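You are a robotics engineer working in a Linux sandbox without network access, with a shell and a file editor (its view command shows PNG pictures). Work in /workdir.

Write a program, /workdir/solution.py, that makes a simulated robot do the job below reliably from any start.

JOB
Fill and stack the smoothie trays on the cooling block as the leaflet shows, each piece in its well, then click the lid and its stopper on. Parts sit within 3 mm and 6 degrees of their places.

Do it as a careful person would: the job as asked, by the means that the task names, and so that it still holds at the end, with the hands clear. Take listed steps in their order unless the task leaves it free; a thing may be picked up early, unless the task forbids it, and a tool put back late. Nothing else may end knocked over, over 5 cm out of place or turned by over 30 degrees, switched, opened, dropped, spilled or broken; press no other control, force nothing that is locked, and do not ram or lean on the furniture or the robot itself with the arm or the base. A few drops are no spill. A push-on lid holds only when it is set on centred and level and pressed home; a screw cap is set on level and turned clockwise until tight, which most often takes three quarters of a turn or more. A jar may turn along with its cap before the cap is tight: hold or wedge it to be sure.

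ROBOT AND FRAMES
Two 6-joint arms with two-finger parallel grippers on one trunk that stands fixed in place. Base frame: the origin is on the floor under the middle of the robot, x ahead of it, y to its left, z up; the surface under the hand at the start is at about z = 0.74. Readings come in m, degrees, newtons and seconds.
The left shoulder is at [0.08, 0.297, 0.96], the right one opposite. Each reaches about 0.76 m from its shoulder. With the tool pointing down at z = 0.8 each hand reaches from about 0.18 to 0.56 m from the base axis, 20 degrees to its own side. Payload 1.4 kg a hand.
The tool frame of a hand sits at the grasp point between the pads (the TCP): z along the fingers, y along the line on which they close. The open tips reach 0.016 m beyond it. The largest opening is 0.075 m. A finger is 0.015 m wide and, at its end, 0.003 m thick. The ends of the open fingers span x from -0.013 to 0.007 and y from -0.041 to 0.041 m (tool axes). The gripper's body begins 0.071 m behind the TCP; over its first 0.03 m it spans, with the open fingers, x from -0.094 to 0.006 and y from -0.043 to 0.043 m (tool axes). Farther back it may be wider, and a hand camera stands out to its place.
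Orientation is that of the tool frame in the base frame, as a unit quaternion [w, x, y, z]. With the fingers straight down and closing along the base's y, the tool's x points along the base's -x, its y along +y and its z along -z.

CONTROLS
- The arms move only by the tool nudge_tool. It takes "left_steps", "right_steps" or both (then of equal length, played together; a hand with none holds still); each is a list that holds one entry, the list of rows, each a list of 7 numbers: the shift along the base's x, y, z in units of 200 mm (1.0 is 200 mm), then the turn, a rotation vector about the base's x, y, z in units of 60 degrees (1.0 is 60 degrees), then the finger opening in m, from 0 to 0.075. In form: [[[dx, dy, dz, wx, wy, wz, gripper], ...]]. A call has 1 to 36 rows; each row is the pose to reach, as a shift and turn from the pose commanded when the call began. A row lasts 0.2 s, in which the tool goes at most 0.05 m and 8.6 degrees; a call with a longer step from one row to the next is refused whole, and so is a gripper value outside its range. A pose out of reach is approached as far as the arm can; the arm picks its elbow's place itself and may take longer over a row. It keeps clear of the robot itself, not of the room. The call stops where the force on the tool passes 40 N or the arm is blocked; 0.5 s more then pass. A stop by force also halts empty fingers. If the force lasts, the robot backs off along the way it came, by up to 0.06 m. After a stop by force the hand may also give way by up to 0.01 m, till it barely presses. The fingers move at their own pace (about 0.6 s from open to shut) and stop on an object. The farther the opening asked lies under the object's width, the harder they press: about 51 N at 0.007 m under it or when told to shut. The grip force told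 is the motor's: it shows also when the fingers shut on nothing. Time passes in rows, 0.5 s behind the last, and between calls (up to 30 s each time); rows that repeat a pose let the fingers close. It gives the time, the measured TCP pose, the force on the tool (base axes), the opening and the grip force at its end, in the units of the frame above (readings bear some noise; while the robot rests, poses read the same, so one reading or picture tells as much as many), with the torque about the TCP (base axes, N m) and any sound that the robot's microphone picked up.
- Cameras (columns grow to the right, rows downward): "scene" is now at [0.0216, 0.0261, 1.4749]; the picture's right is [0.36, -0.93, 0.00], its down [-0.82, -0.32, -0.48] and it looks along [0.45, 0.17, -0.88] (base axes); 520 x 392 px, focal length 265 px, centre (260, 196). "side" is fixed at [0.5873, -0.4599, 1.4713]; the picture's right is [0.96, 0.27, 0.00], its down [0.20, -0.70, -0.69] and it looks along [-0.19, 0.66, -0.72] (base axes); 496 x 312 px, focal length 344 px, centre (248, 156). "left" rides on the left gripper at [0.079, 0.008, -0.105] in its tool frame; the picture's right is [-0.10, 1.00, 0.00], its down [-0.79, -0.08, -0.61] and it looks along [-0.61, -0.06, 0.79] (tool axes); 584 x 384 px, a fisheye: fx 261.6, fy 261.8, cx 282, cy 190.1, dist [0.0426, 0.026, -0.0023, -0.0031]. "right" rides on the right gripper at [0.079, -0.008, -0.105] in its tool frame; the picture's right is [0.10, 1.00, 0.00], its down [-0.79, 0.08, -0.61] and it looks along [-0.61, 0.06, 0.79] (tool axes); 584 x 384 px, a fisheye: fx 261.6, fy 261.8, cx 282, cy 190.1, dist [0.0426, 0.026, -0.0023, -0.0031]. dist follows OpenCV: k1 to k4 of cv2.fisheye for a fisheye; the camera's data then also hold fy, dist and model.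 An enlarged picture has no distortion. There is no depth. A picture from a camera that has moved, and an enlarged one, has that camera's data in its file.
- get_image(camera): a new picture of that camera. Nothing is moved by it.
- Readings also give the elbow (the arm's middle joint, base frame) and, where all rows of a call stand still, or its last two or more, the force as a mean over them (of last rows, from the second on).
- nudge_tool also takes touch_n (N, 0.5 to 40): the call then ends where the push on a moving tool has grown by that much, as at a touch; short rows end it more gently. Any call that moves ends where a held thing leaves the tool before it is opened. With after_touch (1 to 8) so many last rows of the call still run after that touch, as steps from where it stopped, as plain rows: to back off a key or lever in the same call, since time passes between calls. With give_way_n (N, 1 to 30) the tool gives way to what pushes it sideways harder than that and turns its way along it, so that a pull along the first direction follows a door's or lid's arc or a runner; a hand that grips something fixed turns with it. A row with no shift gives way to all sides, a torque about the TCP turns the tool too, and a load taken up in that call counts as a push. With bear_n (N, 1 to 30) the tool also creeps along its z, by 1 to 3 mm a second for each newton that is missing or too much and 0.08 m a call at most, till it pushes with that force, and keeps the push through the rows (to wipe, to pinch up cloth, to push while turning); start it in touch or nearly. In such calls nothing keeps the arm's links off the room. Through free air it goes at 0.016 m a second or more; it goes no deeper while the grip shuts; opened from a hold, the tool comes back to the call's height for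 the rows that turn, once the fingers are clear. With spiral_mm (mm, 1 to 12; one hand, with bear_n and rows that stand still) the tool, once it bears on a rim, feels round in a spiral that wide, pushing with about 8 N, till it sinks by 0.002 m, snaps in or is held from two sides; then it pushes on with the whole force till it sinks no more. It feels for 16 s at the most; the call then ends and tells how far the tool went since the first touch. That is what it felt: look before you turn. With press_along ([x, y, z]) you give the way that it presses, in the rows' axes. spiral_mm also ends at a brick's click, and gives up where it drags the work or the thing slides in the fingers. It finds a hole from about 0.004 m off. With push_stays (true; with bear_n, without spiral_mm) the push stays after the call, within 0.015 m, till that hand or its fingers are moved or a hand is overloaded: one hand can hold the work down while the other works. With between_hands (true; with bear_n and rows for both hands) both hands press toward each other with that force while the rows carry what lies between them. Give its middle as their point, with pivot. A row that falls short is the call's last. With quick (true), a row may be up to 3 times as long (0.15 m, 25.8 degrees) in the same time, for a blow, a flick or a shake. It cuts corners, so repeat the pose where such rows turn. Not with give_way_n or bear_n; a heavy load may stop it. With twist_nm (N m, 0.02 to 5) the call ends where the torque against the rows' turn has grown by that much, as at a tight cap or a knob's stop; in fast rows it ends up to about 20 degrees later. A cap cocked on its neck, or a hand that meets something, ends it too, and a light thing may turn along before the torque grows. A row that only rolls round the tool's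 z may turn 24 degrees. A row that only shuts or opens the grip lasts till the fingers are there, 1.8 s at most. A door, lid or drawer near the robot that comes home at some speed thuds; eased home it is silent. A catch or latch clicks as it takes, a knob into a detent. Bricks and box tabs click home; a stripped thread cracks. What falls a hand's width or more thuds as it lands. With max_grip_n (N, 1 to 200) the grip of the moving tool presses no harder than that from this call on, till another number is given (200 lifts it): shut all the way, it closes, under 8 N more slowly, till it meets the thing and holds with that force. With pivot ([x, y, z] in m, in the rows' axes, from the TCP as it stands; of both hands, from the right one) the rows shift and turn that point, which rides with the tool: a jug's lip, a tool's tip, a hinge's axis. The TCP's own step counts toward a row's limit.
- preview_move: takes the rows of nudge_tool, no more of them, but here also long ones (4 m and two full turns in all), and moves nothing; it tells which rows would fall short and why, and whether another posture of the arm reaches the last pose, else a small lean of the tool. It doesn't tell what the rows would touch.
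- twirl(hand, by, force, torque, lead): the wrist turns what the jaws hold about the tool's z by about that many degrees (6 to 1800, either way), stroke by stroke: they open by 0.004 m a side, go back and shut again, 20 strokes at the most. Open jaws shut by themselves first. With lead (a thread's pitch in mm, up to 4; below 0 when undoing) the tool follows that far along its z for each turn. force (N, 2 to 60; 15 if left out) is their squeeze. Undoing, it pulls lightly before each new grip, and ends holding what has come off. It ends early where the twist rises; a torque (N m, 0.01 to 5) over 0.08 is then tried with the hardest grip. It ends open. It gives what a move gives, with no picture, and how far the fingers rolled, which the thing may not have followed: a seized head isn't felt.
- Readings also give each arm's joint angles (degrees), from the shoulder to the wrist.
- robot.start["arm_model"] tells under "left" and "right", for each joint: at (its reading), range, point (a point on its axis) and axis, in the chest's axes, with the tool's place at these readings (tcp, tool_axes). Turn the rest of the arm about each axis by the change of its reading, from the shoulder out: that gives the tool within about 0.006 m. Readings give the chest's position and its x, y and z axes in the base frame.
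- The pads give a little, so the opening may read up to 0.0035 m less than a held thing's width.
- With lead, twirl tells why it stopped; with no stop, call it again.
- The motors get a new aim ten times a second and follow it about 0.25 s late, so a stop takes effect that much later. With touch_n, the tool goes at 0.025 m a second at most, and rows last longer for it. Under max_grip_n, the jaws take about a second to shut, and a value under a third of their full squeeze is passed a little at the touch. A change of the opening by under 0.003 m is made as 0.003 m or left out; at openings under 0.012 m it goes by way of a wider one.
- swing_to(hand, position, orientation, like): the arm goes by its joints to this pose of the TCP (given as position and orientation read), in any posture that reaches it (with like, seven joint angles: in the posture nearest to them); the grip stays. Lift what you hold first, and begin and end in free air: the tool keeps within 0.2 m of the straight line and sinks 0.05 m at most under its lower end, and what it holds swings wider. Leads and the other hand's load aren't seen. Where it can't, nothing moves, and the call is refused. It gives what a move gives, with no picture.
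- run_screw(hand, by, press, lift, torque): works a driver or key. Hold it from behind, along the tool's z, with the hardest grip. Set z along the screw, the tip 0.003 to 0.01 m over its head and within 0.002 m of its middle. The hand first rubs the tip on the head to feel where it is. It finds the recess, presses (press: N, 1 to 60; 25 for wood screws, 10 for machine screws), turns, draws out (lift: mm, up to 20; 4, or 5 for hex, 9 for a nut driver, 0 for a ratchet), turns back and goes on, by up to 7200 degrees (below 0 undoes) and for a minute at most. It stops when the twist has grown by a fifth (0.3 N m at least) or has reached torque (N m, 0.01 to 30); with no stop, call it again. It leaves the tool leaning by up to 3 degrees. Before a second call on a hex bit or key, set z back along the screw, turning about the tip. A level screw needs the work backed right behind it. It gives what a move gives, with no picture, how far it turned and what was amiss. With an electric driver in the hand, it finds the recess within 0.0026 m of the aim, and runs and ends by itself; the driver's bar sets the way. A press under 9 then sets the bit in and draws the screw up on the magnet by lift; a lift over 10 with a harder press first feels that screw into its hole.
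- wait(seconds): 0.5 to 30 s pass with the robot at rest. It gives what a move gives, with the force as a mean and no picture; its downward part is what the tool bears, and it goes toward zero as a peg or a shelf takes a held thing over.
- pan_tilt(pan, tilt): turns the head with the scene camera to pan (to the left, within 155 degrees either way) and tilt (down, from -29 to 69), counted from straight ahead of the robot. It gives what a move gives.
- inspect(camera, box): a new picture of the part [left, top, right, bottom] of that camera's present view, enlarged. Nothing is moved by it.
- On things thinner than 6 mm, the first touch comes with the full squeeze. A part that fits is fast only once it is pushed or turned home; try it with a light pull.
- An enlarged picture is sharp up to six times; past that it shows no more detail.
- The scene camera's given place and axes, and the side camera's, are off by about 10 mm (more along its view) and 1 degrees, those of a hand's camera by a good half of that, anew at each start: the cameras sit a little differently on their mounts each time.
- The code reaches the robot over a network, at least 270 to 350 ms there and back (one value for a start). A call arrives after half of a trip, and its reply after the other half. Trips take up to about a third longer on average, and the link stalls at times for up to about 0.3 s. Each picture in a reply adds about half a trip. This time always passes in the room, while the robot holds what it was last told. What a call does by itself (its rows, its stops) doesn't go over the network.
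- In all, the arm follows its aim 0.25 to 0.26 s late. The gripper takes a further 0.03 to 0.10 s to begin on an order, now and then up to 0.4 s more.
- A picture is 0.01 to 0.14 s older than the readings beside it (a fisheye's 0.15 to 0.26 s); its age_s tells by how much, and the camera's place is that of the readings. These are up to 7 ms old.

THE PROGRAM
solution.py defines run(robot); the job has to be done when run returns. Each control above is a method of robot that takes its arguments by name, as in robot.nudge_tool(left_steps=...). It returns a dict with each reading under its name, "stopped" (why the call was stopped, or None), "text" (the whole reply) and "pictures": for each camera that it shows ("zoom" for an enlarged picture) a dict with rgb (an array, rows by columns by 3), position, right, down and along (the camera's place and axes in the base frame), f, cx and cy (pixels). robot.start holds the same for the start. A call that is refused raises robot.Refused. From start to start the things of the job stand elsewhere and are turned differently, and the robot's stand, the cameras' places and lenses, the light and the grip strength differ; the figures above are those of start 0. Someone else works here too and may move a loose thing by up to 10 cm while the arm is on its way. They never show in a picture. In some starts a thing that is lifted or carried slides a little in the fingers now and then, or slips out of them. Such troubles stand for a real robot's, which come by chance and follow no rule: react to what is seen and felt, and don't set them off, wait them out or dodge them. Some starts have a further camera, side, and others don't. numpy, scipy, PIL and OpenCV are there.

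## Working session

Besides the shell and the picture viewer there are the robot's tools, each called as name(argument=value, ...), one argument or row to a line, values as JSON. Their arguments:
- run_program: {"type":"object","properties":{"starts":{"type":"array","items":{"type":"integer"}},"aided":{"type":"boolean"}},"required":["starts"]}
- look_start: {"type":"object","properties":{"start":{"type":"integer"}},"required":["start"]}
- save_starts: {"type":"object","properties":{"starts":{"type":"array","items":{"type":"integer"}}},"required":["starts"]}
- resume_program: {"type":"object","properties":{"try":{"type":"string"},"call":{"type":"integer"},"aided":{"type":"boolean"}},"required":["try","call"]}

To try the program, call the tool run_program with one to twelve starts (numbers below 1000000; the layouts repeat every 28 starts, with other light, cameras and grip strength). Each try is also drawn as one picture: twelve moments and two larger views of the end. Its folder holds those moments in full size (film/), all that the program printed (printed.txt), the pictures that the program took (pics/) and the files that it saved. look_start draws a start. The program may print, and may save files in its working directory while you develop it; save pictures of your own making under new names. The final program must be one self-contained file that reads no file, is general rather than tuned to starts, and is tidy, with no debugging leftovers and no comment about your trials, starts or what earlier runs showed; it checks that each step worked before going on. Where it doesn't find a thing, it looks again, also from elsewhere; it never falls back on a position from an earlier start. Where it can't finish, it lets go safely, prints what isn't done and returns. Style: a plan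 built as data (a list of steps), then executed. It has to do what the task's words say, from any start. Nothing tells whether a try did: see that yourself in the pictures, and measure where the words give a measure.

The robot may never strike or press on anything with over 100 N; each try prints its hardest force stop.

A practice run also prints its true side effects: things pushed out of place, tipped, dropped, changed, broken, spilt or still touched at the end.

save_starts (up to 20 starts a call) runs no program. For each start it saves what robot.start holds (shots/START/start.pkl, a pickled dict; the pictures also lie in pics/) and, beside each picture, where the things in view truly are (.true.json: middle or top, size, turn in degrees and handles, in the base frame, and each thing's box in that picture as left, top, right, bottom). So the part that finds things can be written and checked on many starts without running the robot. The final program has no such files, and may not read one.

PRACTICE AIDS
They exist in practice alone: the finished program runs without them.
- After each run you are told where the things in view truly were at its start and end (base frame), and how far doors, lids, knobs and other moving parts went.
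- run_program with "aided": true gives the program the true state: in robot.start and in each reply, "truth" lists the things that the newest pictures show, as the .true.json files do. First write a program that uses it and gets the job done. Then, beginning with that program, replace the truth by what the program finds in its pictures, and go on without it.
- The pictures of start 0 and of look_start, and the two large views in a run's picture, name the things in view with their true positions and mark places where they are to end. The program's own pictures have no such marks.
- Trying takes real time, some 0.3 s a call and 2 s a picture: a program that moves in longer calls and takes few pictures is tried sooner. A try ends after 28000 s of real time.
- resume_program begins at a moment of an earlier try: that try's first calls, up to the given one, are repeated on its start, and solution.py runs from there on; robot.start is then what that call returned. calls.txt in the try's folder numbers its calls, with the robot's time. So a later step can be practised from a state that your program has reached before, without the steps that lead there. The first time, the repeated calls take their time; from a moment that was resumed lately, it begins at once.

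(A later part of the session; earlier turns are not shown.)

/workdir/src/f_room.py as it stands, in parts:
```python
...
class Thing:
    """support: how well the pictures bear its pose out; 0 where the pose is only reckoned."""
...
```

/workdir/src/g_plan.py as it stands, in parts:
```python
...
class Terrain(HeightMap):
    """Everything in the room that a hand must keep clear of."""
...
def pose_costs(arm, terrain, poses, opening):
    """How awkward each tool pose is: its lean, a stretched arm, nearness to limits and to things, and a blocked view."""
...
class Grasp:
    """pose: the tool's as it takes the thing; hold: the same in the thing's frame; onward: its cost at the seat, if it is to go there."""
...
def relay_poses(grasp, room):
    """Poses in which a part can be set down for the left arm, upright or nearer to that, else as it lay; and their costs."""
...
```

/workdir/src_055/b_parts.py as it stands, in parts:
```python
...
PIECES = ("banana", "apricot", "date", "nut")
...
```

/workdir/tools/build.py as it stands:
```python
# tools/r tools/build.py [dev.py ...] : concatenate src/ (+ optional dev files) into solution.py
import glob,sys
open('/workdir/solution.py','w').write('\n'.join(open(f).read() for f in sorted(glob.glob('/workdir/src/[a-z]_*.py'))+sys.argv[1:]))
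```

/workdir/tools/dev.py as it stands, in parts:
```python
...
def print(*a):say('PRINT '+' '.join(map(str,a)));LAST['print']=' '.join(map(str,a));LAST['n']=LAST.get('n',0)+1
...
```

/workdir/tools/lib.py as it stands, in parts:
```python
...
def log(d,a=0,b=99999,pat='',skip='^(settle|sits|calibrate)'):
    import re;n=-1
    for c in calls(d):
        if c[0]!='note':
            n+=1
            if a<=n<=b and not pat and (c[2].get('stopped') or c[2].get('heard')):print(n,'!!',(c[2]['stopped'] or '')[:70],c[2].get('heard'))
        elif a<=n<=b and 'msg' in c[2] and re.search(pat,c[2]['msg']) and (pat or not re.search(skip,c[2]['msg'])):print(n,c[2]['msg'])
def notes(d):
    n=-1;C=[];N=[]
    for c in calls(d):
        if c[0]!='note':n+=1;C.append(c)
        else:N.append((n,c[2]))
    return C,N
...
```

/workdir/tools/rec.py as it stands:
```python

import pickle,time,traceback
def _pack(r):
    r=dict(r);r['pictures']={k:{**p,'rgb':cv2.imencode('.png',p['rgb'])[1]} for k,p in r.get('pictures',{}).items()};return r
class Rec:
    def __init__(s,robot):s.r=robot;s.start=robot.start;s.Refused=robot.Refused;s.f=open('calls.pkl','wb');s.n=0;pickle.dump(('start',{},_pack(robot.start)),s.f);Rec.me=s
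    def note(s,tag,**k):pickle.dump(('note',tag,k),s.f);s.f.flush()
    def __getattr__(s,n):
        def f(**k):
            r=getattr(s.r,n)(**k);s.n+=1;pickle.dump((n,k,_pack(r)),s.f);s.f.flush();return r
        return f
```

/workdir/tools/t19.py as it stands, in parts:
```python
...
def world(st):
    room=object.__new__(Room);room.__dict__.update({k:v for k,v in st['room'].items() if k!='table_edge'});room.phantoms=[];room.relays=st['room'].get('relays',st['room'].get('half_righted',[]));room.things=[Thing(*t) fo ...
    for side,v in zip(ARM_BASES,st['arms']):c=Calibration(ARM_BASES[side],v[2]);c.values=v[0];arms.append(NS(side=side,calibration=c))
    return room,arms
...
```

run_program(
  starts=[439,461,464,465,466,467,469,470,471,472],
  aided=true,
)

```text
start 439: the program ran to its end; ended at 688 s after 360 calls; force stops 0; side effects: none; picture: runs/056_start439/film.png
truly, at the start (base frame, m): cooling block middle [0.43, 0.225, 0.755], turned 178.0 degrees; yellow freezer tray middle [0.652, 0.622, 0.768], turned -35.0 degrees; banana round middle [0.432, -0.087, 0.76], turned 10.0 degrees; banana round middle [0.379, -0.059, 0.76], turned -160.0 degrees; banana round middle [0.432, 0.028, 0.76], turned 11.0 degrees; large date middle [0.484, -0.03, 0.758], turned -8.0 degrees; large date middle [0.485, 0.027, 0.758], turned 0.0 degrees; green freezer tray middle [0.47, 0.41, 0.768], turned 25.0 degrees; banana round middle [0.432, 0.106, 0.76], turned 1.0 degrees; dried apricot middle [0.56, -0.116, 0.758], turned -136.0 degrees; banana round middle [0.376, -0.14, 0.76], turned -16.0 degrees; brazil nut middle [0.485, -0.14, 0.758], turned -1.0 degrees; brazil nut middle [0.5, -0.105, 0.758], turned -1.0 degrees;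 pink freezer tray middle [0.46, 0.647, 0.768], turned -89.0 degrees; dried apricot middle [0.374, 0.026, 0.758], turned -18.0 degrees; banana round middle [0.321, -0.041, 0.755], turned -124.0 degrees
truly, at the end (base frame, m): cooling block middle [0.43, 0.225, 0.755], turned 178.0 degrees; yellow freezer tray middle [0.429, 0.226, 0.783], turned -2.0 degrees; banana round middle [0.432, -0.087, 0.76], turned 10.0 degrees; banana round middle [0.379, -0.059, 0.76], turned -160.0 degrees; banana round middle [0.432, 0.028, 0.76], turned 11.0 degrees; large date middle [0.484, -0.03, 0.758], turned -8.0 degrees; large date middle [0.485, 0.027, 0.758], turned 0.0 degrees; green freezer tray middle [0.429, 0.226, 0.814], turned -2.0 degrees; banana round middle [0.432, 0.106, 0.76], turned 1.0 degrees; dried apricot middle [0.56, -0.116, 0.758], turned -136.0 degrees; banana round middle [0.376, -0.14, 0.76], turned -16.0 degrees; brazil nut middle [0.485, -0.14, 0.758], turned -1.0 degrees; brazil nut middle [0.5, -0.105, 0.758], turned -1.0 degrees; pink freezer tray middle [0.428, 0.226, 0.845], turned 178.0 degrees; dried apricot middle [0.374, 0.026, 0.758], turned -18.0 degrees; banana round middle [0.321, -0.041, 0.755], turned -124.0 degrees
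cpu 33 prints 4 left 0

start 461: the program ran to its end; ended at 1617 s after 744 calls; force stops 0; side effects: none; picture: runs/056_start461/film.png
truly, at the start (base frame, m): cooling block middle [0.515, 0.194, 0.755], turned -88.0 degrees; yellow freezer tray middle [0.575, 0.57, 0.768], turned -90.0 degrees; banana round middle [0.432, -0.137, 0.76], turned 10.0 degrees; banana round middle [0.429, -0.079, 0.76], turned 13.0 degrees; banana round middle [0.432, -0.022, 0.76], turned 11.0 degrees; large date middle [0.484, -0.08, 0.758], turned -8.0 degrees; large date middle [0.485, -0.023, 0.758], turned 0.0 degrees; green freezer tray middle [0.54, 0.382, 0.768], turned 0.0 degrees; banana round middle [0.482, 0.043, 0.76], turned 69.0 degrees; dried apricot middle [0.377, -0.081, 0.758], turned -10.0 degrees; banana round middle [0.371, -0.21, 0.76], turned 165.0 degrees; brazil nut middle [0.529, -0.182, 0.758], turned -139.0 degrees; brazil nut middle [0.486, -0.138, 0.758], turned 1.0 degrees; pink freezer tray middle [0.415, 0.57, 0.768], turned -90.0 degrees; dried apricot middle [0.558, 0.032, 0.758], turned -2.0 degrees; banana round middle [0.337, -0.151, 0.76], turned 29.0 degrees
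truly, at the end (base frame, m): cooling block middle [0.515, 0.194, 0.755], turned -88.0 degrees; yellow freezer tray middle [0.514, 0.195, 0.783], turned -88.0 degrees; banana round middle [0.432, -0.137, 0.76], turned 10.0 degrees; banana round middle [0.429, -0.079, 0.76], turned 13.0 degrees; banana round middle [0.432, -0.022, 0.76], turned 11.0 degrees; large date middle [0.484, -0.08, 0.758], turned -8.0 degrees; large date middle [0.485, -0.023, 0.758], turned 0.0 degrees; green freezer tray middle [0.513, 0.195, 0.814], turned -88.0 degrees; banana round middle [0.482, 0.043, 0.76], turned 69.0 degrees; dried apricot middle [0.378, -0.081, 0.758], turned -10.0 degrees; banana round middle [0.371, -0.21, 0.76], turned 165.0 degrees; brazil nut middle [0.529, -0.182, 0.758], turned -139.0 degrees; brazil nut middle [0.486, -0.138, 0.758], turned 1.0 degrees; pink freezer tray middle [0.513, 0.196, 0.845], turned 92.0 degrees; dried apricot middle [0.558, 0.032, 0.758], turned -2.0 degrees; banana round middle [0.337, -0.151, 0.76], turned 29.0 degrees
cpu 62 prints 6 left 2

start 464: the program ran to its end; ended at 689 s after 342 calls; force stops 0; side effects: none; picture: runs/056_start464/film.png
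truly, at the start (base frame, m): cooling block middle [0.347, 0.09, 0.755], turned 18.0 degrees; yellow freezer tray middle [0.523, 0.47, 0.768], turned -14.0 degrees; banana round middle [0.332, -0.237, 0.76], turned 10.0 degrees; banana round middle [0.329, -0.179, 0.76], turned 13.0 degrees; banana round middle [0.332, -0.122, 0.76], turned 11.0 degrees; large date middle [0.384, -0.18, 0.758], turned -8.0 degrees; large date middle [0.385, -0.123, 0.758], turned 0.0 degrees; green freezer tray middle [0.44, 0.282, 0.768], turned 0.0 degrees; banana round middle [0.332, -0.068, 0.76], turned 11.0 degrees; dried apricot middle [0.277, -0.181, 0.758], turned -10.0 degrees; banana round middle [0.276, -0.29, 0.76], turned -16.0 degrees; brazil nut middle [0.385, -0.29, 0.758], turned -1.0 degrees; brazil nut middle [0.386, -0.238, 0.758], turned 1.0 degrees; pink freezer tray middle [0.315, 0.47, 0.768], turned -90.0 degrees; dried apricot middle [0.274, -0.124, 0.758], turned -18.0 degrees; banana round middle [0.276, -0.234, 0.76], turned -11.0 degrees
truly, at the end (base frame, m): cooling block middle [0.347, 0.09, 0.755], turned 18.0 degrees; yellow freezer tray middle [0.347, 0.09, 0.783], turned 18.0 degrees; banana round middle [0.332, -0.237, 0.76], turned 10.0 degrees; banana round middle [0.329, -0.179, 0.76], turned 13.0 degrees; banana round middle [0.332, -0.122, 0.76], turned 11.0 degrees; large date middle [0.384, -0.18, 0.758], turned -8.0 degrees; large date middle [0.385, -0.123, 0.758], turned 0.0 degrees; green freezer tray middle [0.346, 0.089, 0.814], turned 17.0 degrees; banana round middle [0.332, -0.068, 0.76], turned 11.0 degrees; dried apricot middle [0.277, -0.181, 0.758], turned -10.0 degrees; banana round middle [0.276, -0.29, 0.76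], turned -16.0 degrees; brazil nut middle [0.385, -0.29, 0.758], turned -1.0 degrees; brazil nut middle [0.386, -0.238, 0.758], turned 1.0 degrees; pink freezer tray middle [0.346, 0.088, 0.845], turned -163.0 degrees; dried apricot middle [0.274, -0.124, 0.758], turned -18.0 degrees; banana round middle [0.276, -0.234, 0.76], turned -11.0 degrees
cpu 41 prints 4 left 0

start 465: the program ran to its end; ended at 690 s after 335 calls; force stops 0; side effects: none; picture: runs/056_start465/film.png
truly, at the start (base frame, m): cooling block middle [0.431, 0.138, 0.755], turned -78.0 degrees; yellow freezer tray middle [0.484, 0.522, 0.768], turned -2.0 degrees; banana round middle [0.332, -0.187, 0.76], turned 10.0 degrees; banana round middle [0.437, -0.254, 0.76], turned 15.0 degrees; banana round middle [0.332, -0.072, 0.76], turned 11.0 degrees; large date middle [0.384, -0.13, 0.758], turned -8.0 degrees; large date middle [0.385, -0.073, 0.758], turned 0.0 degrees; green freezer tray middle [0.421, 0.34, 0.768], turned -3.0 degrees; banana round middle [0.332, -0.018, 0.76], turned 11.0 degrees; dried apricot middle [0.277, -0.131, 0.758], turned -10.0 degrees; banana round middle [0.276, -0.24, 0.76], turned -16.0 degrees; brazil nut middle [0.392, -0.251, 0.758], turned -95.0 degrees; brazil nut middle [0.386, -0.188, 0.758], turned 1.0 degrees; pink freezer tray middle [0.306, 0.534, 0.768], turned -93.0 degrees; dried apricot middle [0.274, -0.074, 0.758], turned -18.0 degrees; banana round middle [0.276, -0.184, 0.76], turned -11.0 degrees
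truly, at the end (base frame, m): cooling block middle [0.431, 0.138, 0.755], turned -78.0 degrees; yellow freezer tray middle [0.43, 0.139, 0.783], turned -78.0 degrees; banana round middle [0.332, -0.187, 0.76], turned 10.0 degrees; banana round middle [0.437, -0.254, 0.76], turned 15.0 degrees; banana round middle [0.332, -0.072, 0.76], turned 11.0 degrees; large date middle [0.384, -0.13, 0.758], turned -8.0 degrees; large date middle [0.385, -0.073, 0.758], turned 0.0 degrees; green freezer tray middle [0.429, 0.139, 0.814], turned -78.0 degrees; banana round middle [0.332, -0.018, 0.76], turned 11.0 degrees; dried apricot middle [0.277, -0.131, 0.758], turned -10.0 degrees; banana round middle [0.276, -0.24, 0.76], turned -16.0 degrees; brazil nut middle [0.392, -0.251, 0.758], turned -95.0 degrees; brazil nut middle [0.386, -0.188, 0.758], turned 1.0 degrees; pink freezer tray middle [0.428, 0.14, 0.845], turned 102.0 degrees; dried apricot middle [0.274, -0.074, 0.758], turned -18.0 degrees; banana round middle [0.276, -0.184, 0.76], turned -11.0 degrees
cpu 31 prints 3 left 0

start 466: the program ran to its end; ended at 640 s after 319 calls; force stops 0; side effects: none; picture: runs/056_start466/film.png
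truly, at the start (base frame, m): cooling block middle [0.396, 0.142, 0.755], turned -162.0 degrees; yellow freezer tray middle [0.621, 0.515, 0.766], turned 77.0 degrees; banana round middle [0.447, -0.215, 0.76], turned 49.0 degrees; banana round middle [0.379, -0.129, 0.76], turned 13.0 degrees; banana round middle [0.382, -0.072, 0.76], turned 11.0 degrees; large date middle [0.44, -0.14, 0.758], turned 67.0 degrees; large date middle [0.435, -0.073, 0.758], turned 0.0 degrees; green freezer tray middle [0.49, 0.332, 0.768], turned 0.0 degrees; banana round middle [0.382, -0.018, 0.76], turned 11.0 degrees; dried apricot middle [0.327, -0.131, 0.758], turned -10.0 degrees; banana round middle [0.326, -0.24, 0.76], turned -16.0 degrees; brazil nut middle [0.606, -0.271, 0.758], turned 15.0 degrees; brazil nut middle [0.508, -0.24, 0.758], turned -102.0 degrees; pink freezer tray middle [0.365, 0.52, 0.768], turned -90.0 degrees; dried apricot middle [0.275, -0.06, 0.753], turned 73.0 degrees; banana round middle [0.275, -0.177, 0.755], turned -6.0 degrees
truly, at the end (base frame, m): cooling block middle [0.396, 0.143, 0.755], turned -162.0 degrees; yellow freezer tray middle [0.395, 0.143, 0.783], turned 18.0 degrees; banana round middle [0.447, -0.215, 0.76], turned 49.0 degrees; banana round middle [0.379, -0.129, 0.76], turned 13.0 degrees; banana round middle [0.382, -0.072, 0.76], turned 11.0 degrees; large date middle [0.44, -0.14, 0.758], turned 67.0 degrees; large date middle [0.433, -0.073, 0.758], turned -2.0 degrees; green freezer tray middle [0.395, 0.142, 0.814], turned 18.0 degrees; banana round middle [0.382, -0.018, 0.76], turned 11.0 degrees; dried apricot middle [0.327, -0.131, 0.758], turned -10.0 degrees; banana round middle [0.326, -0.24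, 0.76], turned -16.0 degrees; brazil nut middle [0.606, -0.271, 0.758], turned 15.0 degrees; brazil nut middle [0.508, -0.24, 0.758], turned -102.0 degrees; pink freezer tray middle [0.394, 0.141, 0.845], turned -162.0 degrees; dried apricot middle [0.275, -0.06, 0.753], turned 73.0 degrees; banana round middle [0.275, -0.177, 0.755], turned -6.0 degrees
cpu 28 prints 3 left 0

start 467: the program ran to its end; ended at 752 s after 386 calls; force stops 0; side effects: none; picture: runs/056_start467/film.png
truly, at the start (base frame, m): cooling block middle [0.43, 0.225, 0.755], turned 178.0 degrees; yellow freezer tray middle [0.652, 0.622, 0.768], turned -35.0 degrees; banana round middle [0.432, -0.086, 0.76], turned 10.0 degrees; banana round middle [0.379, -0.059, 0.76], turned -160.0 degrees; banana round middle [0.432, 0.029, 0.76], turned 11.0 degrees; large date middle [0.484, -0.03, 0.758], turned -8.0 degrees; large date middle [0.485, 0.027, 0.758], turned 0.0 degrees; green freezer tray middle [0.47, 0.41, 0.768], turned 25.0 degrees; banana round middle [0.432, 0.106, 0.76], turned 1.0 degrees; dried apricot middle [0.56, -0.116, 0.758], turned -136.0 degrees; banana round middle [0.376, -0.14, 0.76], turned -16.0 degrees; brazil nut middle [0.485, -0.139, 0.758], turned -1.0 degrees; brazil nut middle [0.5, -0.105, 0.758], turned -1.0 degrees; pink freezer tray middle [0.46, 0.647, 0.768], turned -89.0 degrees; dried apricot middle [0.374, 0.026, 0.758], turned -18.0 degrees; banana round middle [0.321, -0.041, 0.755], turned -124.0 degrees
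truly, at the end (base frame, m): cooling block middle [0.43, 0.225, 0.755], turned 178.0 degrees; yellow freezer tray middle [0.429, 0.226, 0.783], turned -2.0 degrees; banana round middle [0.432, -0.086, 0.76], turned 10.0 degrees; banana round middle [0.379, -0.059, 0.76], turned -160.0 degrees; banana round middle [0.432, 0.029, 0.76], turned 11.0 degrees; large date middle [0.484, -0.03, 0.758], turned -8.0 degrees; large date middle [0.485, 0.027, 0.758], turned 0.0 degrees; green freezer tray middle [0.429, 0.226, 0.814], turned -2.0 degrees; banana round middle [0.432, 0.106, 0.76], turned 1.0 degrees; dried apricot middle [0.56, -0.116, 0.758], turned -136.0 degrees; banana round middle [0.376, -0.14, 0.76], turned -16.0 degrees; brazil nut middle [0.485, -0.139, 0.758], turned -1.0 degrees; brazil nut middle [0.5, -0.105, 0.758], turned -1.0 degrees; pink freezer tray middle [0.428, 0.226, 0.845], turned 178.0 degrees; dried apricot middle [0.374, 0.026, 0.758], turned -18.0 degrees; banana round middle [0.321, -0.041, 0.755], turned -124.0 degrees
cpu 35 prints 4 left 0

start 469: the program ran to its end; ended at 711 s after 351 calls; force stops 0; side effects: none; picture: runs/056_start469/film.png
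truly, at the start (base frame, m): cooling block middle [0.459, 0.183, 0.755], turned -88.0 degrees; yellow freezer tray middle [0.548, 0.569, 0.768], turned 66.0 degrees; banana round middle [0.348, -0.201, 0.76], turned 130.0 degrees; banana round middle [0.379, -0.078, 0.76], turned 13.0 degrees; banana round middle [0.431, -0.019, 0.76], turned 105.0 degrees; large date middle [0.447, -0.078, 0.758], turned -59.0 degrees; large date middle [0.263, -0.098, 0.749], turned 96.0 degrees; green freezer tray middle [0.488, 0.38, 0.768], turned 1.0 degrees; banana round middle [0.363, -0.005, 0.76], turned 68.0 degrees; dried apricot middle [0.327, -0.08, 0.758], turned -10.0 degrees; banana round middle [0.26, -0.198, 0.755], turned -101.0 degrees; brazil nut middle [0.435, -0.19, 0.758], turned -1.0 degrees; brazil nut middle [0.436, -0.138, 0.758], turned 1.0 degrees; pink freezer tray middle [0.361, 0.567, 0.768], turned -89.0 degrees; dried apricot middle [0.297, 0.015, 0.758], turned 154.0 degrees; banana round middle [0.326, -0.134, 0.76], turned -11.0 degrees
truly, at the end (base frame, m): cooling block middle [0.456, 0.182, 0.755], turned -89.0 degrees; yellow freezer tray middle [0.456, 0.183, 0.783], turned 91.0 degrees; banana round middle [0.348, -0.201, 0.76], turned 130.0 degrees; banana round middle [0.379, -0.078, 0.76], turned 13.0 degrees; banana round middle [0.431, -0.019, 0.76], turned 105.0 degrees; large date middle [0.447, -0.078, 0.758], turned -59.0 degrees; large date middle [0.263, -0.098, 0.749], turned 96.0 degrees; green freezer tray middle [0.455, 0.182, 0.814], turned -89.0 degrees; banana round middle [0.363, -0.005, 0.76], turned 68.0 degrees; dried apricot middle [0.327, -0.08, 0.758], turned -10.0 degrees; banana round middle [0.26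, -0.198, 0.755], turned -101.0 degrees; brazil nut middle [0.435, -0.19, 0.758], turned -1.0 degrees; brazil nut middle [0.436, -0.138, 0.758], turned 1.0 degrees; pink freezer tray middle [0.454, 0.181, 0.845], turned 91.0 degrees; dried apricot middle [0.297, 0.015, 0.758], turned 154.0 degrees; banana round middle [0.326, -0.134, 0.76], turned -11.0 degrees
cpu 32 prints 3 left 0

start 470: the program ran to its end; ended at 669 s after 340 calls; force stops 0; side effects: none; picture: runs/056_start470/film.png
truly, at the start (base frame, m): cooling block middle [0.382, 0.123, 0.755], turned -167.0 degrees; yellow freezer tray middle [0.472, 0.518, 0.768], turned -90.0 degrees; banana round middle [0.332, -0.187, 0.76], turned 10.0 degrees; banana round middle [0.329, -0.129, 0.76], turned 13.0 degrees; banana round middle [0.332, -0.072, 0.76], turned 11.0 degrees; large date middle [0.384, -0.13, 0.758], turned -8.0 degrees; large date middle [0.385, -0.073, 0.758], turned 0.0 degrees; green freezer tray middle [0.406, 0.332, 0.768], turned -168.0 degrees; banana round middle [0.332, -0.018, 0.76], turned 11.0 degrees; dried apricot middle [0.277, -0.131, 0.758], turned -10.0 degrees; banana round middle [0.276, -0.24, 0.76], turned -16.0 degrees; brazil nut middle [0.45, -0.236, 0.758], turned 128.0 degrees; brazil nut middle [0.359, -0.252, 0.758], turned 73.0 degrees; pink freezer tray middle [0.312, 0.519, 0.768], turned -90.0 degrees; dried apricot middle [0.222, -0.115, 0.751], turned 44.0 degrees; banana round middle [0.276, -0.184, 0.76], turned -11.0 degrees
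truly, at the end (base frame, m): cooling block middle [0.382, 0.123, 0.755], turned -167.0 degrees; yellow freezer tray middle [0.381, 0.124, 0.783], turned -167.0 degrees; banana round middle [0.332, -0.187, 0.76], turned 10.0 degrees; banana round middle [0.329, -0.129, 0.76], turned 13.0 degrees; banana round middle [0.331, -0.072, 0.76], turned 11.0 degrees; large date middle [0.384, -0.13, 0.758], turned -8.0 degrees; large date middle [0.385, -0.073, 0.758], turned 0.0 degrees; green freezer tray middle [0.381, 0.125, 0.814], turned -167.0 degrees; banana round middle [0.332, -0.018, 0.76], turned 11.0 degrees; dried apricot middle [0.277, -0.131, 0.758], turned -10.0 degrees; banana round middle [0.275, -0.24, 0.76], turned -16.0 degrees; brazil nut middle [0.45, -0.236, 0.758], turned 128.0 degrees; brazil nut middle [0.359, -0.252, 0.758], turned 73.0 degrees; pink freezer tray middle [0.38, 0.125, 0.845], turned -167.0 degrees; dried apricot middle [0.222, -0.115, 0.751], turned 44.0 degrees; banana round middle [0.276, -0.184, 0.76], turned -11.0 degrees
cpu 32 prints 3 left 0

start 471: the program ran to its end; ended at 849 s after 418 calls; force stops 0; side effects: none; picture: runs/056_start471/film.png
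truly, at the start (base frame, m): cooling block middle [0.461, 0.185, 0.755], turned -95.0 degrees; yellow freezer tray middle [0.525, 0.57, 0.768], turned -90.0 degrees; banana round middle [0.382, -0.137, 0.76], turned 10.0 degrees; banana round middle [0.335, -0.093, 0.76], turned -1.0 degrees; banana round middle [0.33, -0.02, 0.76], turned -115.0 degrees; large date middle [0.434, -0.08, 0.758], turned -8.0 degrees; large date middle [0.275, -0.09, 0.749], turned -93.0 degrees; green freezer tray middle [0.49, 0.382, 0.768], turned 0.0 degrees; banana round middle [0.348, 0.075, 0.755], turned -143.0 degrees; dried apricot middle [0.444, -0.023, 0.758], turned -102.0 degrees; banana round middle [0.274, -0.188, 0.755], turned 101.0 degrees; brazil nut middle [0.435, -0.19, 0.758], turned -1.0 degrees; brazil nut middle [0.436, -0.138, 0.758], turned 1.0 degrees; pink freezer tray middle [0.337, 0.56, 0.768], turned -74.0 degrees; dried apricot middle [0.271, -0.021, 0.751], turned -116.0 degrees; banana round middle [0.275, 0.059, 0.755], turned 150.0 degrees
truly, at the end (base frame, m): cooling block middle [0.461, 0.185, 0.755], turned -95.0 degrees; yellow freezer tray middle [0.461, 0.186, 0.783], turned -95.0 degrees; banana round middle [0.382, -0.137, 0.76], turned 10.0 degrees; banana round middle [0.335, -0.093, 0.76], turned -1.0 degrees; banana round middle [0.33, -0.02, 0.76], turned -115.0 degrees; large date middle [0.434, -0.08, 0.758], turned -8.0 degrees; large date middle [0.275, -0.09, 0.749], turned -93.0 degrees; green freezer tray middle [0.46, 0.186, 0.814], turned -95.0 degrees; banana round middle [0.348, 0.075, 0.755], turned -143.0 degrees; dried apricot middle [0.444, -0.023, 0.758], turned -102.0 degrees; banana round middle [0.273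, -0.188, 0.755], turned 101.0 degrees; brazil nut middle [0.435, -0.19, 0.758], turned -1.0 degrees; brazil nut middle [0.436, -0.138, 0.758], turned 1.0 degrees; pink freezer tray middle [0.459, 0.187, 0.845], turned -95.0 degrees; dried apricot middle [0.271, -0.021, 0.751], turned -116.0 degrees; banana round middle [0.275, 0.059, 0.755], turned 151.0 degrees
cpu 39 prints 6 left 0

start 472: the program ran to its end; ended at 834 s after 408 calls; force stops 0; side effects: none; picture: runs/056_start472/film.png
truly, at the start (base frame, m): cooling block middle [0.391, 0.153, 0.755], turned 168.0 degrees; yellow freezer tray middle [0.525, 0.52, 0.768], turned -90.0 degrees; banana round middle [0.382, -0.186, 0.76], turned 10.0 degrees; banana round middle [0.379, -0.128, 0.76], turned 13.0 degrees; banana round middle [0.382, -0.071, 0.76], turned 11.0 degrees; large date middle [0.436, -0.049, 0.758], turned 141.0 degrees; large date middle [0.273, -0.074, 0.748], turned -99.0 degrees; green freezer tray middle [0.49, 0.332, 0.768], turned 0.0 degrees; banana round middle [0.272, -0.162, 0.755], turned 12.0 degrees; dried apricot middle [0.327, -0.13, 0.758], turned -10.0 degrees; banana round middle [0.437, -0.25, 0.76], turned -100.0 degrees; brazil nut middle [0.563, -0.257, 0.758], turned -132.0 degrees; brazil nut middle [0.447, 0.031, 0.751], turned 93.0 degrees; pink freezer tray middle [0.352, 0.546, 0.768], turned 177.0 degrees; dried apricot middle [0.324, -0.074, 0.758], turned -18.0 degrees; banana round middle [0.326, -0.184, 0.76], turned -11.0 degrees
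truly, at the end (base frame, m): cooling block middle [0.391, 0.153, 0.755], turned 168.0 degrees; yellow freezer tray middle [0.392, 0.153, 0.783], turned 168.0 degrees; banana round middle [0.382, -0.186, 0.76], turned 10.0 degrees; banana round middle [0.379, -0.128, 0.76], turned 13.0 degrees; banana round middle [0.382, -0.071, 0.76], turned 11.0 degrees; large date middle [0.436, -0.049, 0.758], turned 141.0 degrees; large date middle [0.273, -0.074, 0.748], turned -99.0 degrees; green freezer tray middle [0.392, 0.153, 0.814], turned -12.0 degrees; banana round middle [0.272, -0.162, 0.755], turned 12.0 degrees; dried apricot middle [0.327, -0.131, 0.758], turned -10.0 degrees; banana round middle [0.437, -0.25, 0.76], turned -100.0 degrees; brazil nut middle [0.563, -0.257, 0.758], turned -132.0 degrees; brazil nut middle [0.447, 0.031, 0.751], turned 93.0 degrees; pink freezer tray middle [0.393, 0.152, 0.845], turned 168.0 degrees; dried apricot middle [0.324, -0.074, 0.758], turned -18.0 degrees; banana round middle [0.326, -0.184, 0.76], turned -11.0 degrees
cpu 44 prints 4 left 0
```

```bash
cd /workdir && tools/r tools/grade.py 056 2>&1 | cut -c1-200; tools/r <<'E'
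from t19 import *
log('056_start461',195,340,'choose|approach|PRINT|carried|shut|lowered|survey')
E
```

```text
056_start439 calls 361 t 685 snaps 2 thuds []
    84 DROP yellow at [428 228 829] 
    235 DROP lid at [430 219 902] 
    309 DROP stopper at [353 -22 788] 
    360 left 0 
056_start461 calls 745 t 1613 snaps 0 thuds [261]
    121 DROP green at [538 388 839] 
    192 DROP pink at [423 566 818] 
    260 DROP lid at [658 -72 883] 
    345 lid on pink: fingers did not get round lid x2..594
    744 left 2 
056_start464 calls 343 t 686 snaps 2 thuds []
    189 DROP lid at [418 14 902] 
    254 DROP stopper at [557 -291 779] 
    269 stopper on lid: stopper is no longer where it was 
    342 left 0 
056_start465 calls 336 t 687 snaps 2 thuds []
    73 DROP yellow at [447 155 841] 
    213 DROP lid at [486 -83 785] 
    335 left 0 
056_start466 calls 320 t 638 snaps 2 thuds []
    198 DROP lid at [541 -91 768] 
    271 DROP stopper at [346 -42 796] 
    319 left 0 
056_start467 calls 387 t 748 snaps 2 thuds [259]
    85 DROP yellow at [428 218 819] 
    95 yellow on block: yellow is not hand as it should be 
    258 DROP lid at [556 65 885] 
    386 left 0 
056_start469 calls 352 t 708 snaps 2 thuds []
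    208 DROP lid at [546 11 901] 
    275 DROP stopper at [573 -145 779] 
    351 left 0 
056_start470 calls 341 t 666 snaps 2 thuds []
    190 DROP lid at [458 -23 890] 
    237 lid on pink: lid did not click 
    340 left 0 
056_start471 calls 419 t 845 snaps 2 thuds []
    117 DROP green at [479 246 858] 
    187 DROP pink at [466 266 890] 
    256 DROP lid at [520 -32 776] 
    273 lid on pink: lid does not look as it did 
    367 DROP stopper at [464 -83 788] 
    418 left 0 
056_start472 calls 409 t 831 snaps 2 thuds []
    154 DROP pink at [387 150 884] 
    164 pink on green: pink is not hand as it should be 
    230 DROP lid at [516 -112 781] 
    408 left 0 
206 survey b/y/g ban6 apr3 dat4 nut5 sto1 gre1 pin1 lid1 hol1
206 choose left pink tray at [422.3 566.3 785.6] yaw 96 tilt 0.1 cost 2.0 w 0.003 lean 7 on 0.5
209 approach left pink tray at [422.6 567.8 786.5] yaw 96 tilt 0.4 cost 2.1 w 0.003 lean 8 on 0.5
215 shut gap 2.4 force 55.0
219 carried to [517.7 202.2 863.3] yaw -87 tilt 0.1 lean 8
225 lowered h 10.0 miss 1.4 off [-0.1 1.2 10.0 0.1 0.4 0.3]
231 lowered h 1.0 miss 1.7 off [-1.3 0.9 0.5 -0.0 -0.1 0.2]
232 lowered h 1.0 miss 0.4 off [0.4 0.1 -0.4 0.2 0.6 0.1]
238 lowered h 1.0 miss 0.2 off [-0.1 -0.1 0.9 -0.1 -0.4 -0.1]
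247 survey b/y/g/p ban6 apr3 dat4 nut2 sto1 pin1 lid1 hol1
247 choose right lid at [661.9 -70.8 757.0] yaw -178 tilt 0.1 cost 8.4 w 0.038 lean 38 on None
250 approach right lid at [663.8 -72.1 758.7] yaw -178 tilt 0.4 cost 8.5 w 0.038 lean 38 on None
257 shut gap 35.7 force 42.9
260 PRINT DROP lid at [658.7 -72.3 883.7] yaw -178 tilt 1.3
262 PRINT lid on the pink tray: the right arm did not get there: harness
273 survey b/y/g/p ban6 apr3 dat4 nut2 sto1 pin1 lid1 hol1
273 choose right lid at [656.8 -75.0 757.0] yaw 2 tilt 0.1 cost 11.2 w 0.038 lean 38 on None
276 approach right lid at [656.5 -76.2 757.4] yaw 2 tilt 0.4 cost 9.2 w 0.038 lean 37 on None
285 shut gap 36.9 force 43.8
289 carried to [656.5 -76.2 757.4] yaw 2 tilt 0.4 lean 37
294 lowered h 2.0 miss 1.9 off [-1.6 0.1 0.3 -0.1 0.4 0.2]
303 survey b/y/g/p ban6 apr3 dat4 nut2 sto1 pin1 lid1 hol1
303 choose right lid at [656.6 -75.4 757.0] yaw 2 tilt 0.1 cost 24.1 w 0.038 lean 38 on None
306 approach right lid at [657.4 -75.9 757.8] yaw 2 tilt 0.2 cost 20.1 w 0.038 lean 38 on None
317 shut gap 36.9 force 41.7
321 carried to [657.4 -75.9 757.8] yaw 2 tilt 0.2 lean 38
326 lowered h 2.0 miss 2.9 off [-2.1 -1.8 0.7 -0.3 0.7 -0.1]
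335 survey b/y/g/p ban6 apr3 dat4 nut2 sto1 pin1 lid1 hol1
335 choose right lid at [655.3 -78.1 757.0] yaw 2 tilt 0.1 cost 26.6 w 0.038 lean 38 on None
338 approach right lid at [656.7 -78.4 758.2] yaw 2 tilt 0.5 cost 20.7 w 0.038 lean 37 on None
```

```bash
cd /workdir && tools/r <<'E'
from t19 import *
C,N=notes('056_start461')
st=[k['state'] for m,k in N if 'state' in k and m==289][0]
room,arms=world(st);side,kind,tp,pose,hold,width,on=st['held'];a=arms[side=='right']
g=Grasp(0,a,Thing(kind,tp),pose,hold,width,on)
for strip in (0,1):
    if strip:room.things=[t for t in room.things if t.kind not in PIECES]
    P,c=relay_poses(g,room);c2=pose_costs(a,Terrain(room),P@g.hold,g.opening);i=(c+c2).argmin()
    print(len(P),np.isfinite(c).sum(),np.isfinite(c2).sum(),P[i][:3,3],c[i],c2[i],np.unique(P[:,:2,3].round(2),axis=0).tolist())
E
```

```text
1 1 1 [ 0.66 -0.08  0.76] 25.0 2.7111903694306294 [[0.66, -0.08]]
265 255 149 [ 0.43 -0.05  0.76] 1.7414156688360338 1.5625686683958349 [[0.43, -0.12], [0.43, -0.09], [0.43, -0.05], [0.43, -0.02], [0.46, -0.14], [0.46, -0.1], [0.46, -0.06], [0.46, -0.03], [0.5, -0.1], [0.5, -0.06], [0.5, -0.03], [0.66, -0.08]]
```

```bash
cd /workdir && cp -r src src_056 && rm -rf runs/054*/calls.pkl && ls runs | grep -E "^05[123]" | tr '\n' ' ' && tools/r tools/build.py tools/rec.py tools/dev.py
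```

```text
051_start426 051_start427 051_start428 051_start429 051_start430 051_start431 051_start432 051_start433 051_start434 051_start435 051_start436 051_start437 052_start402 052_start403 052_start415 052_start421 052_start427 052_start430 052_start431 052_start459 053_start438 053_start439 053_start440 053_start441 053_start444 053_start446 053_start449 053_start455 053_start458 053_start460 053_start487 053_start515 
```

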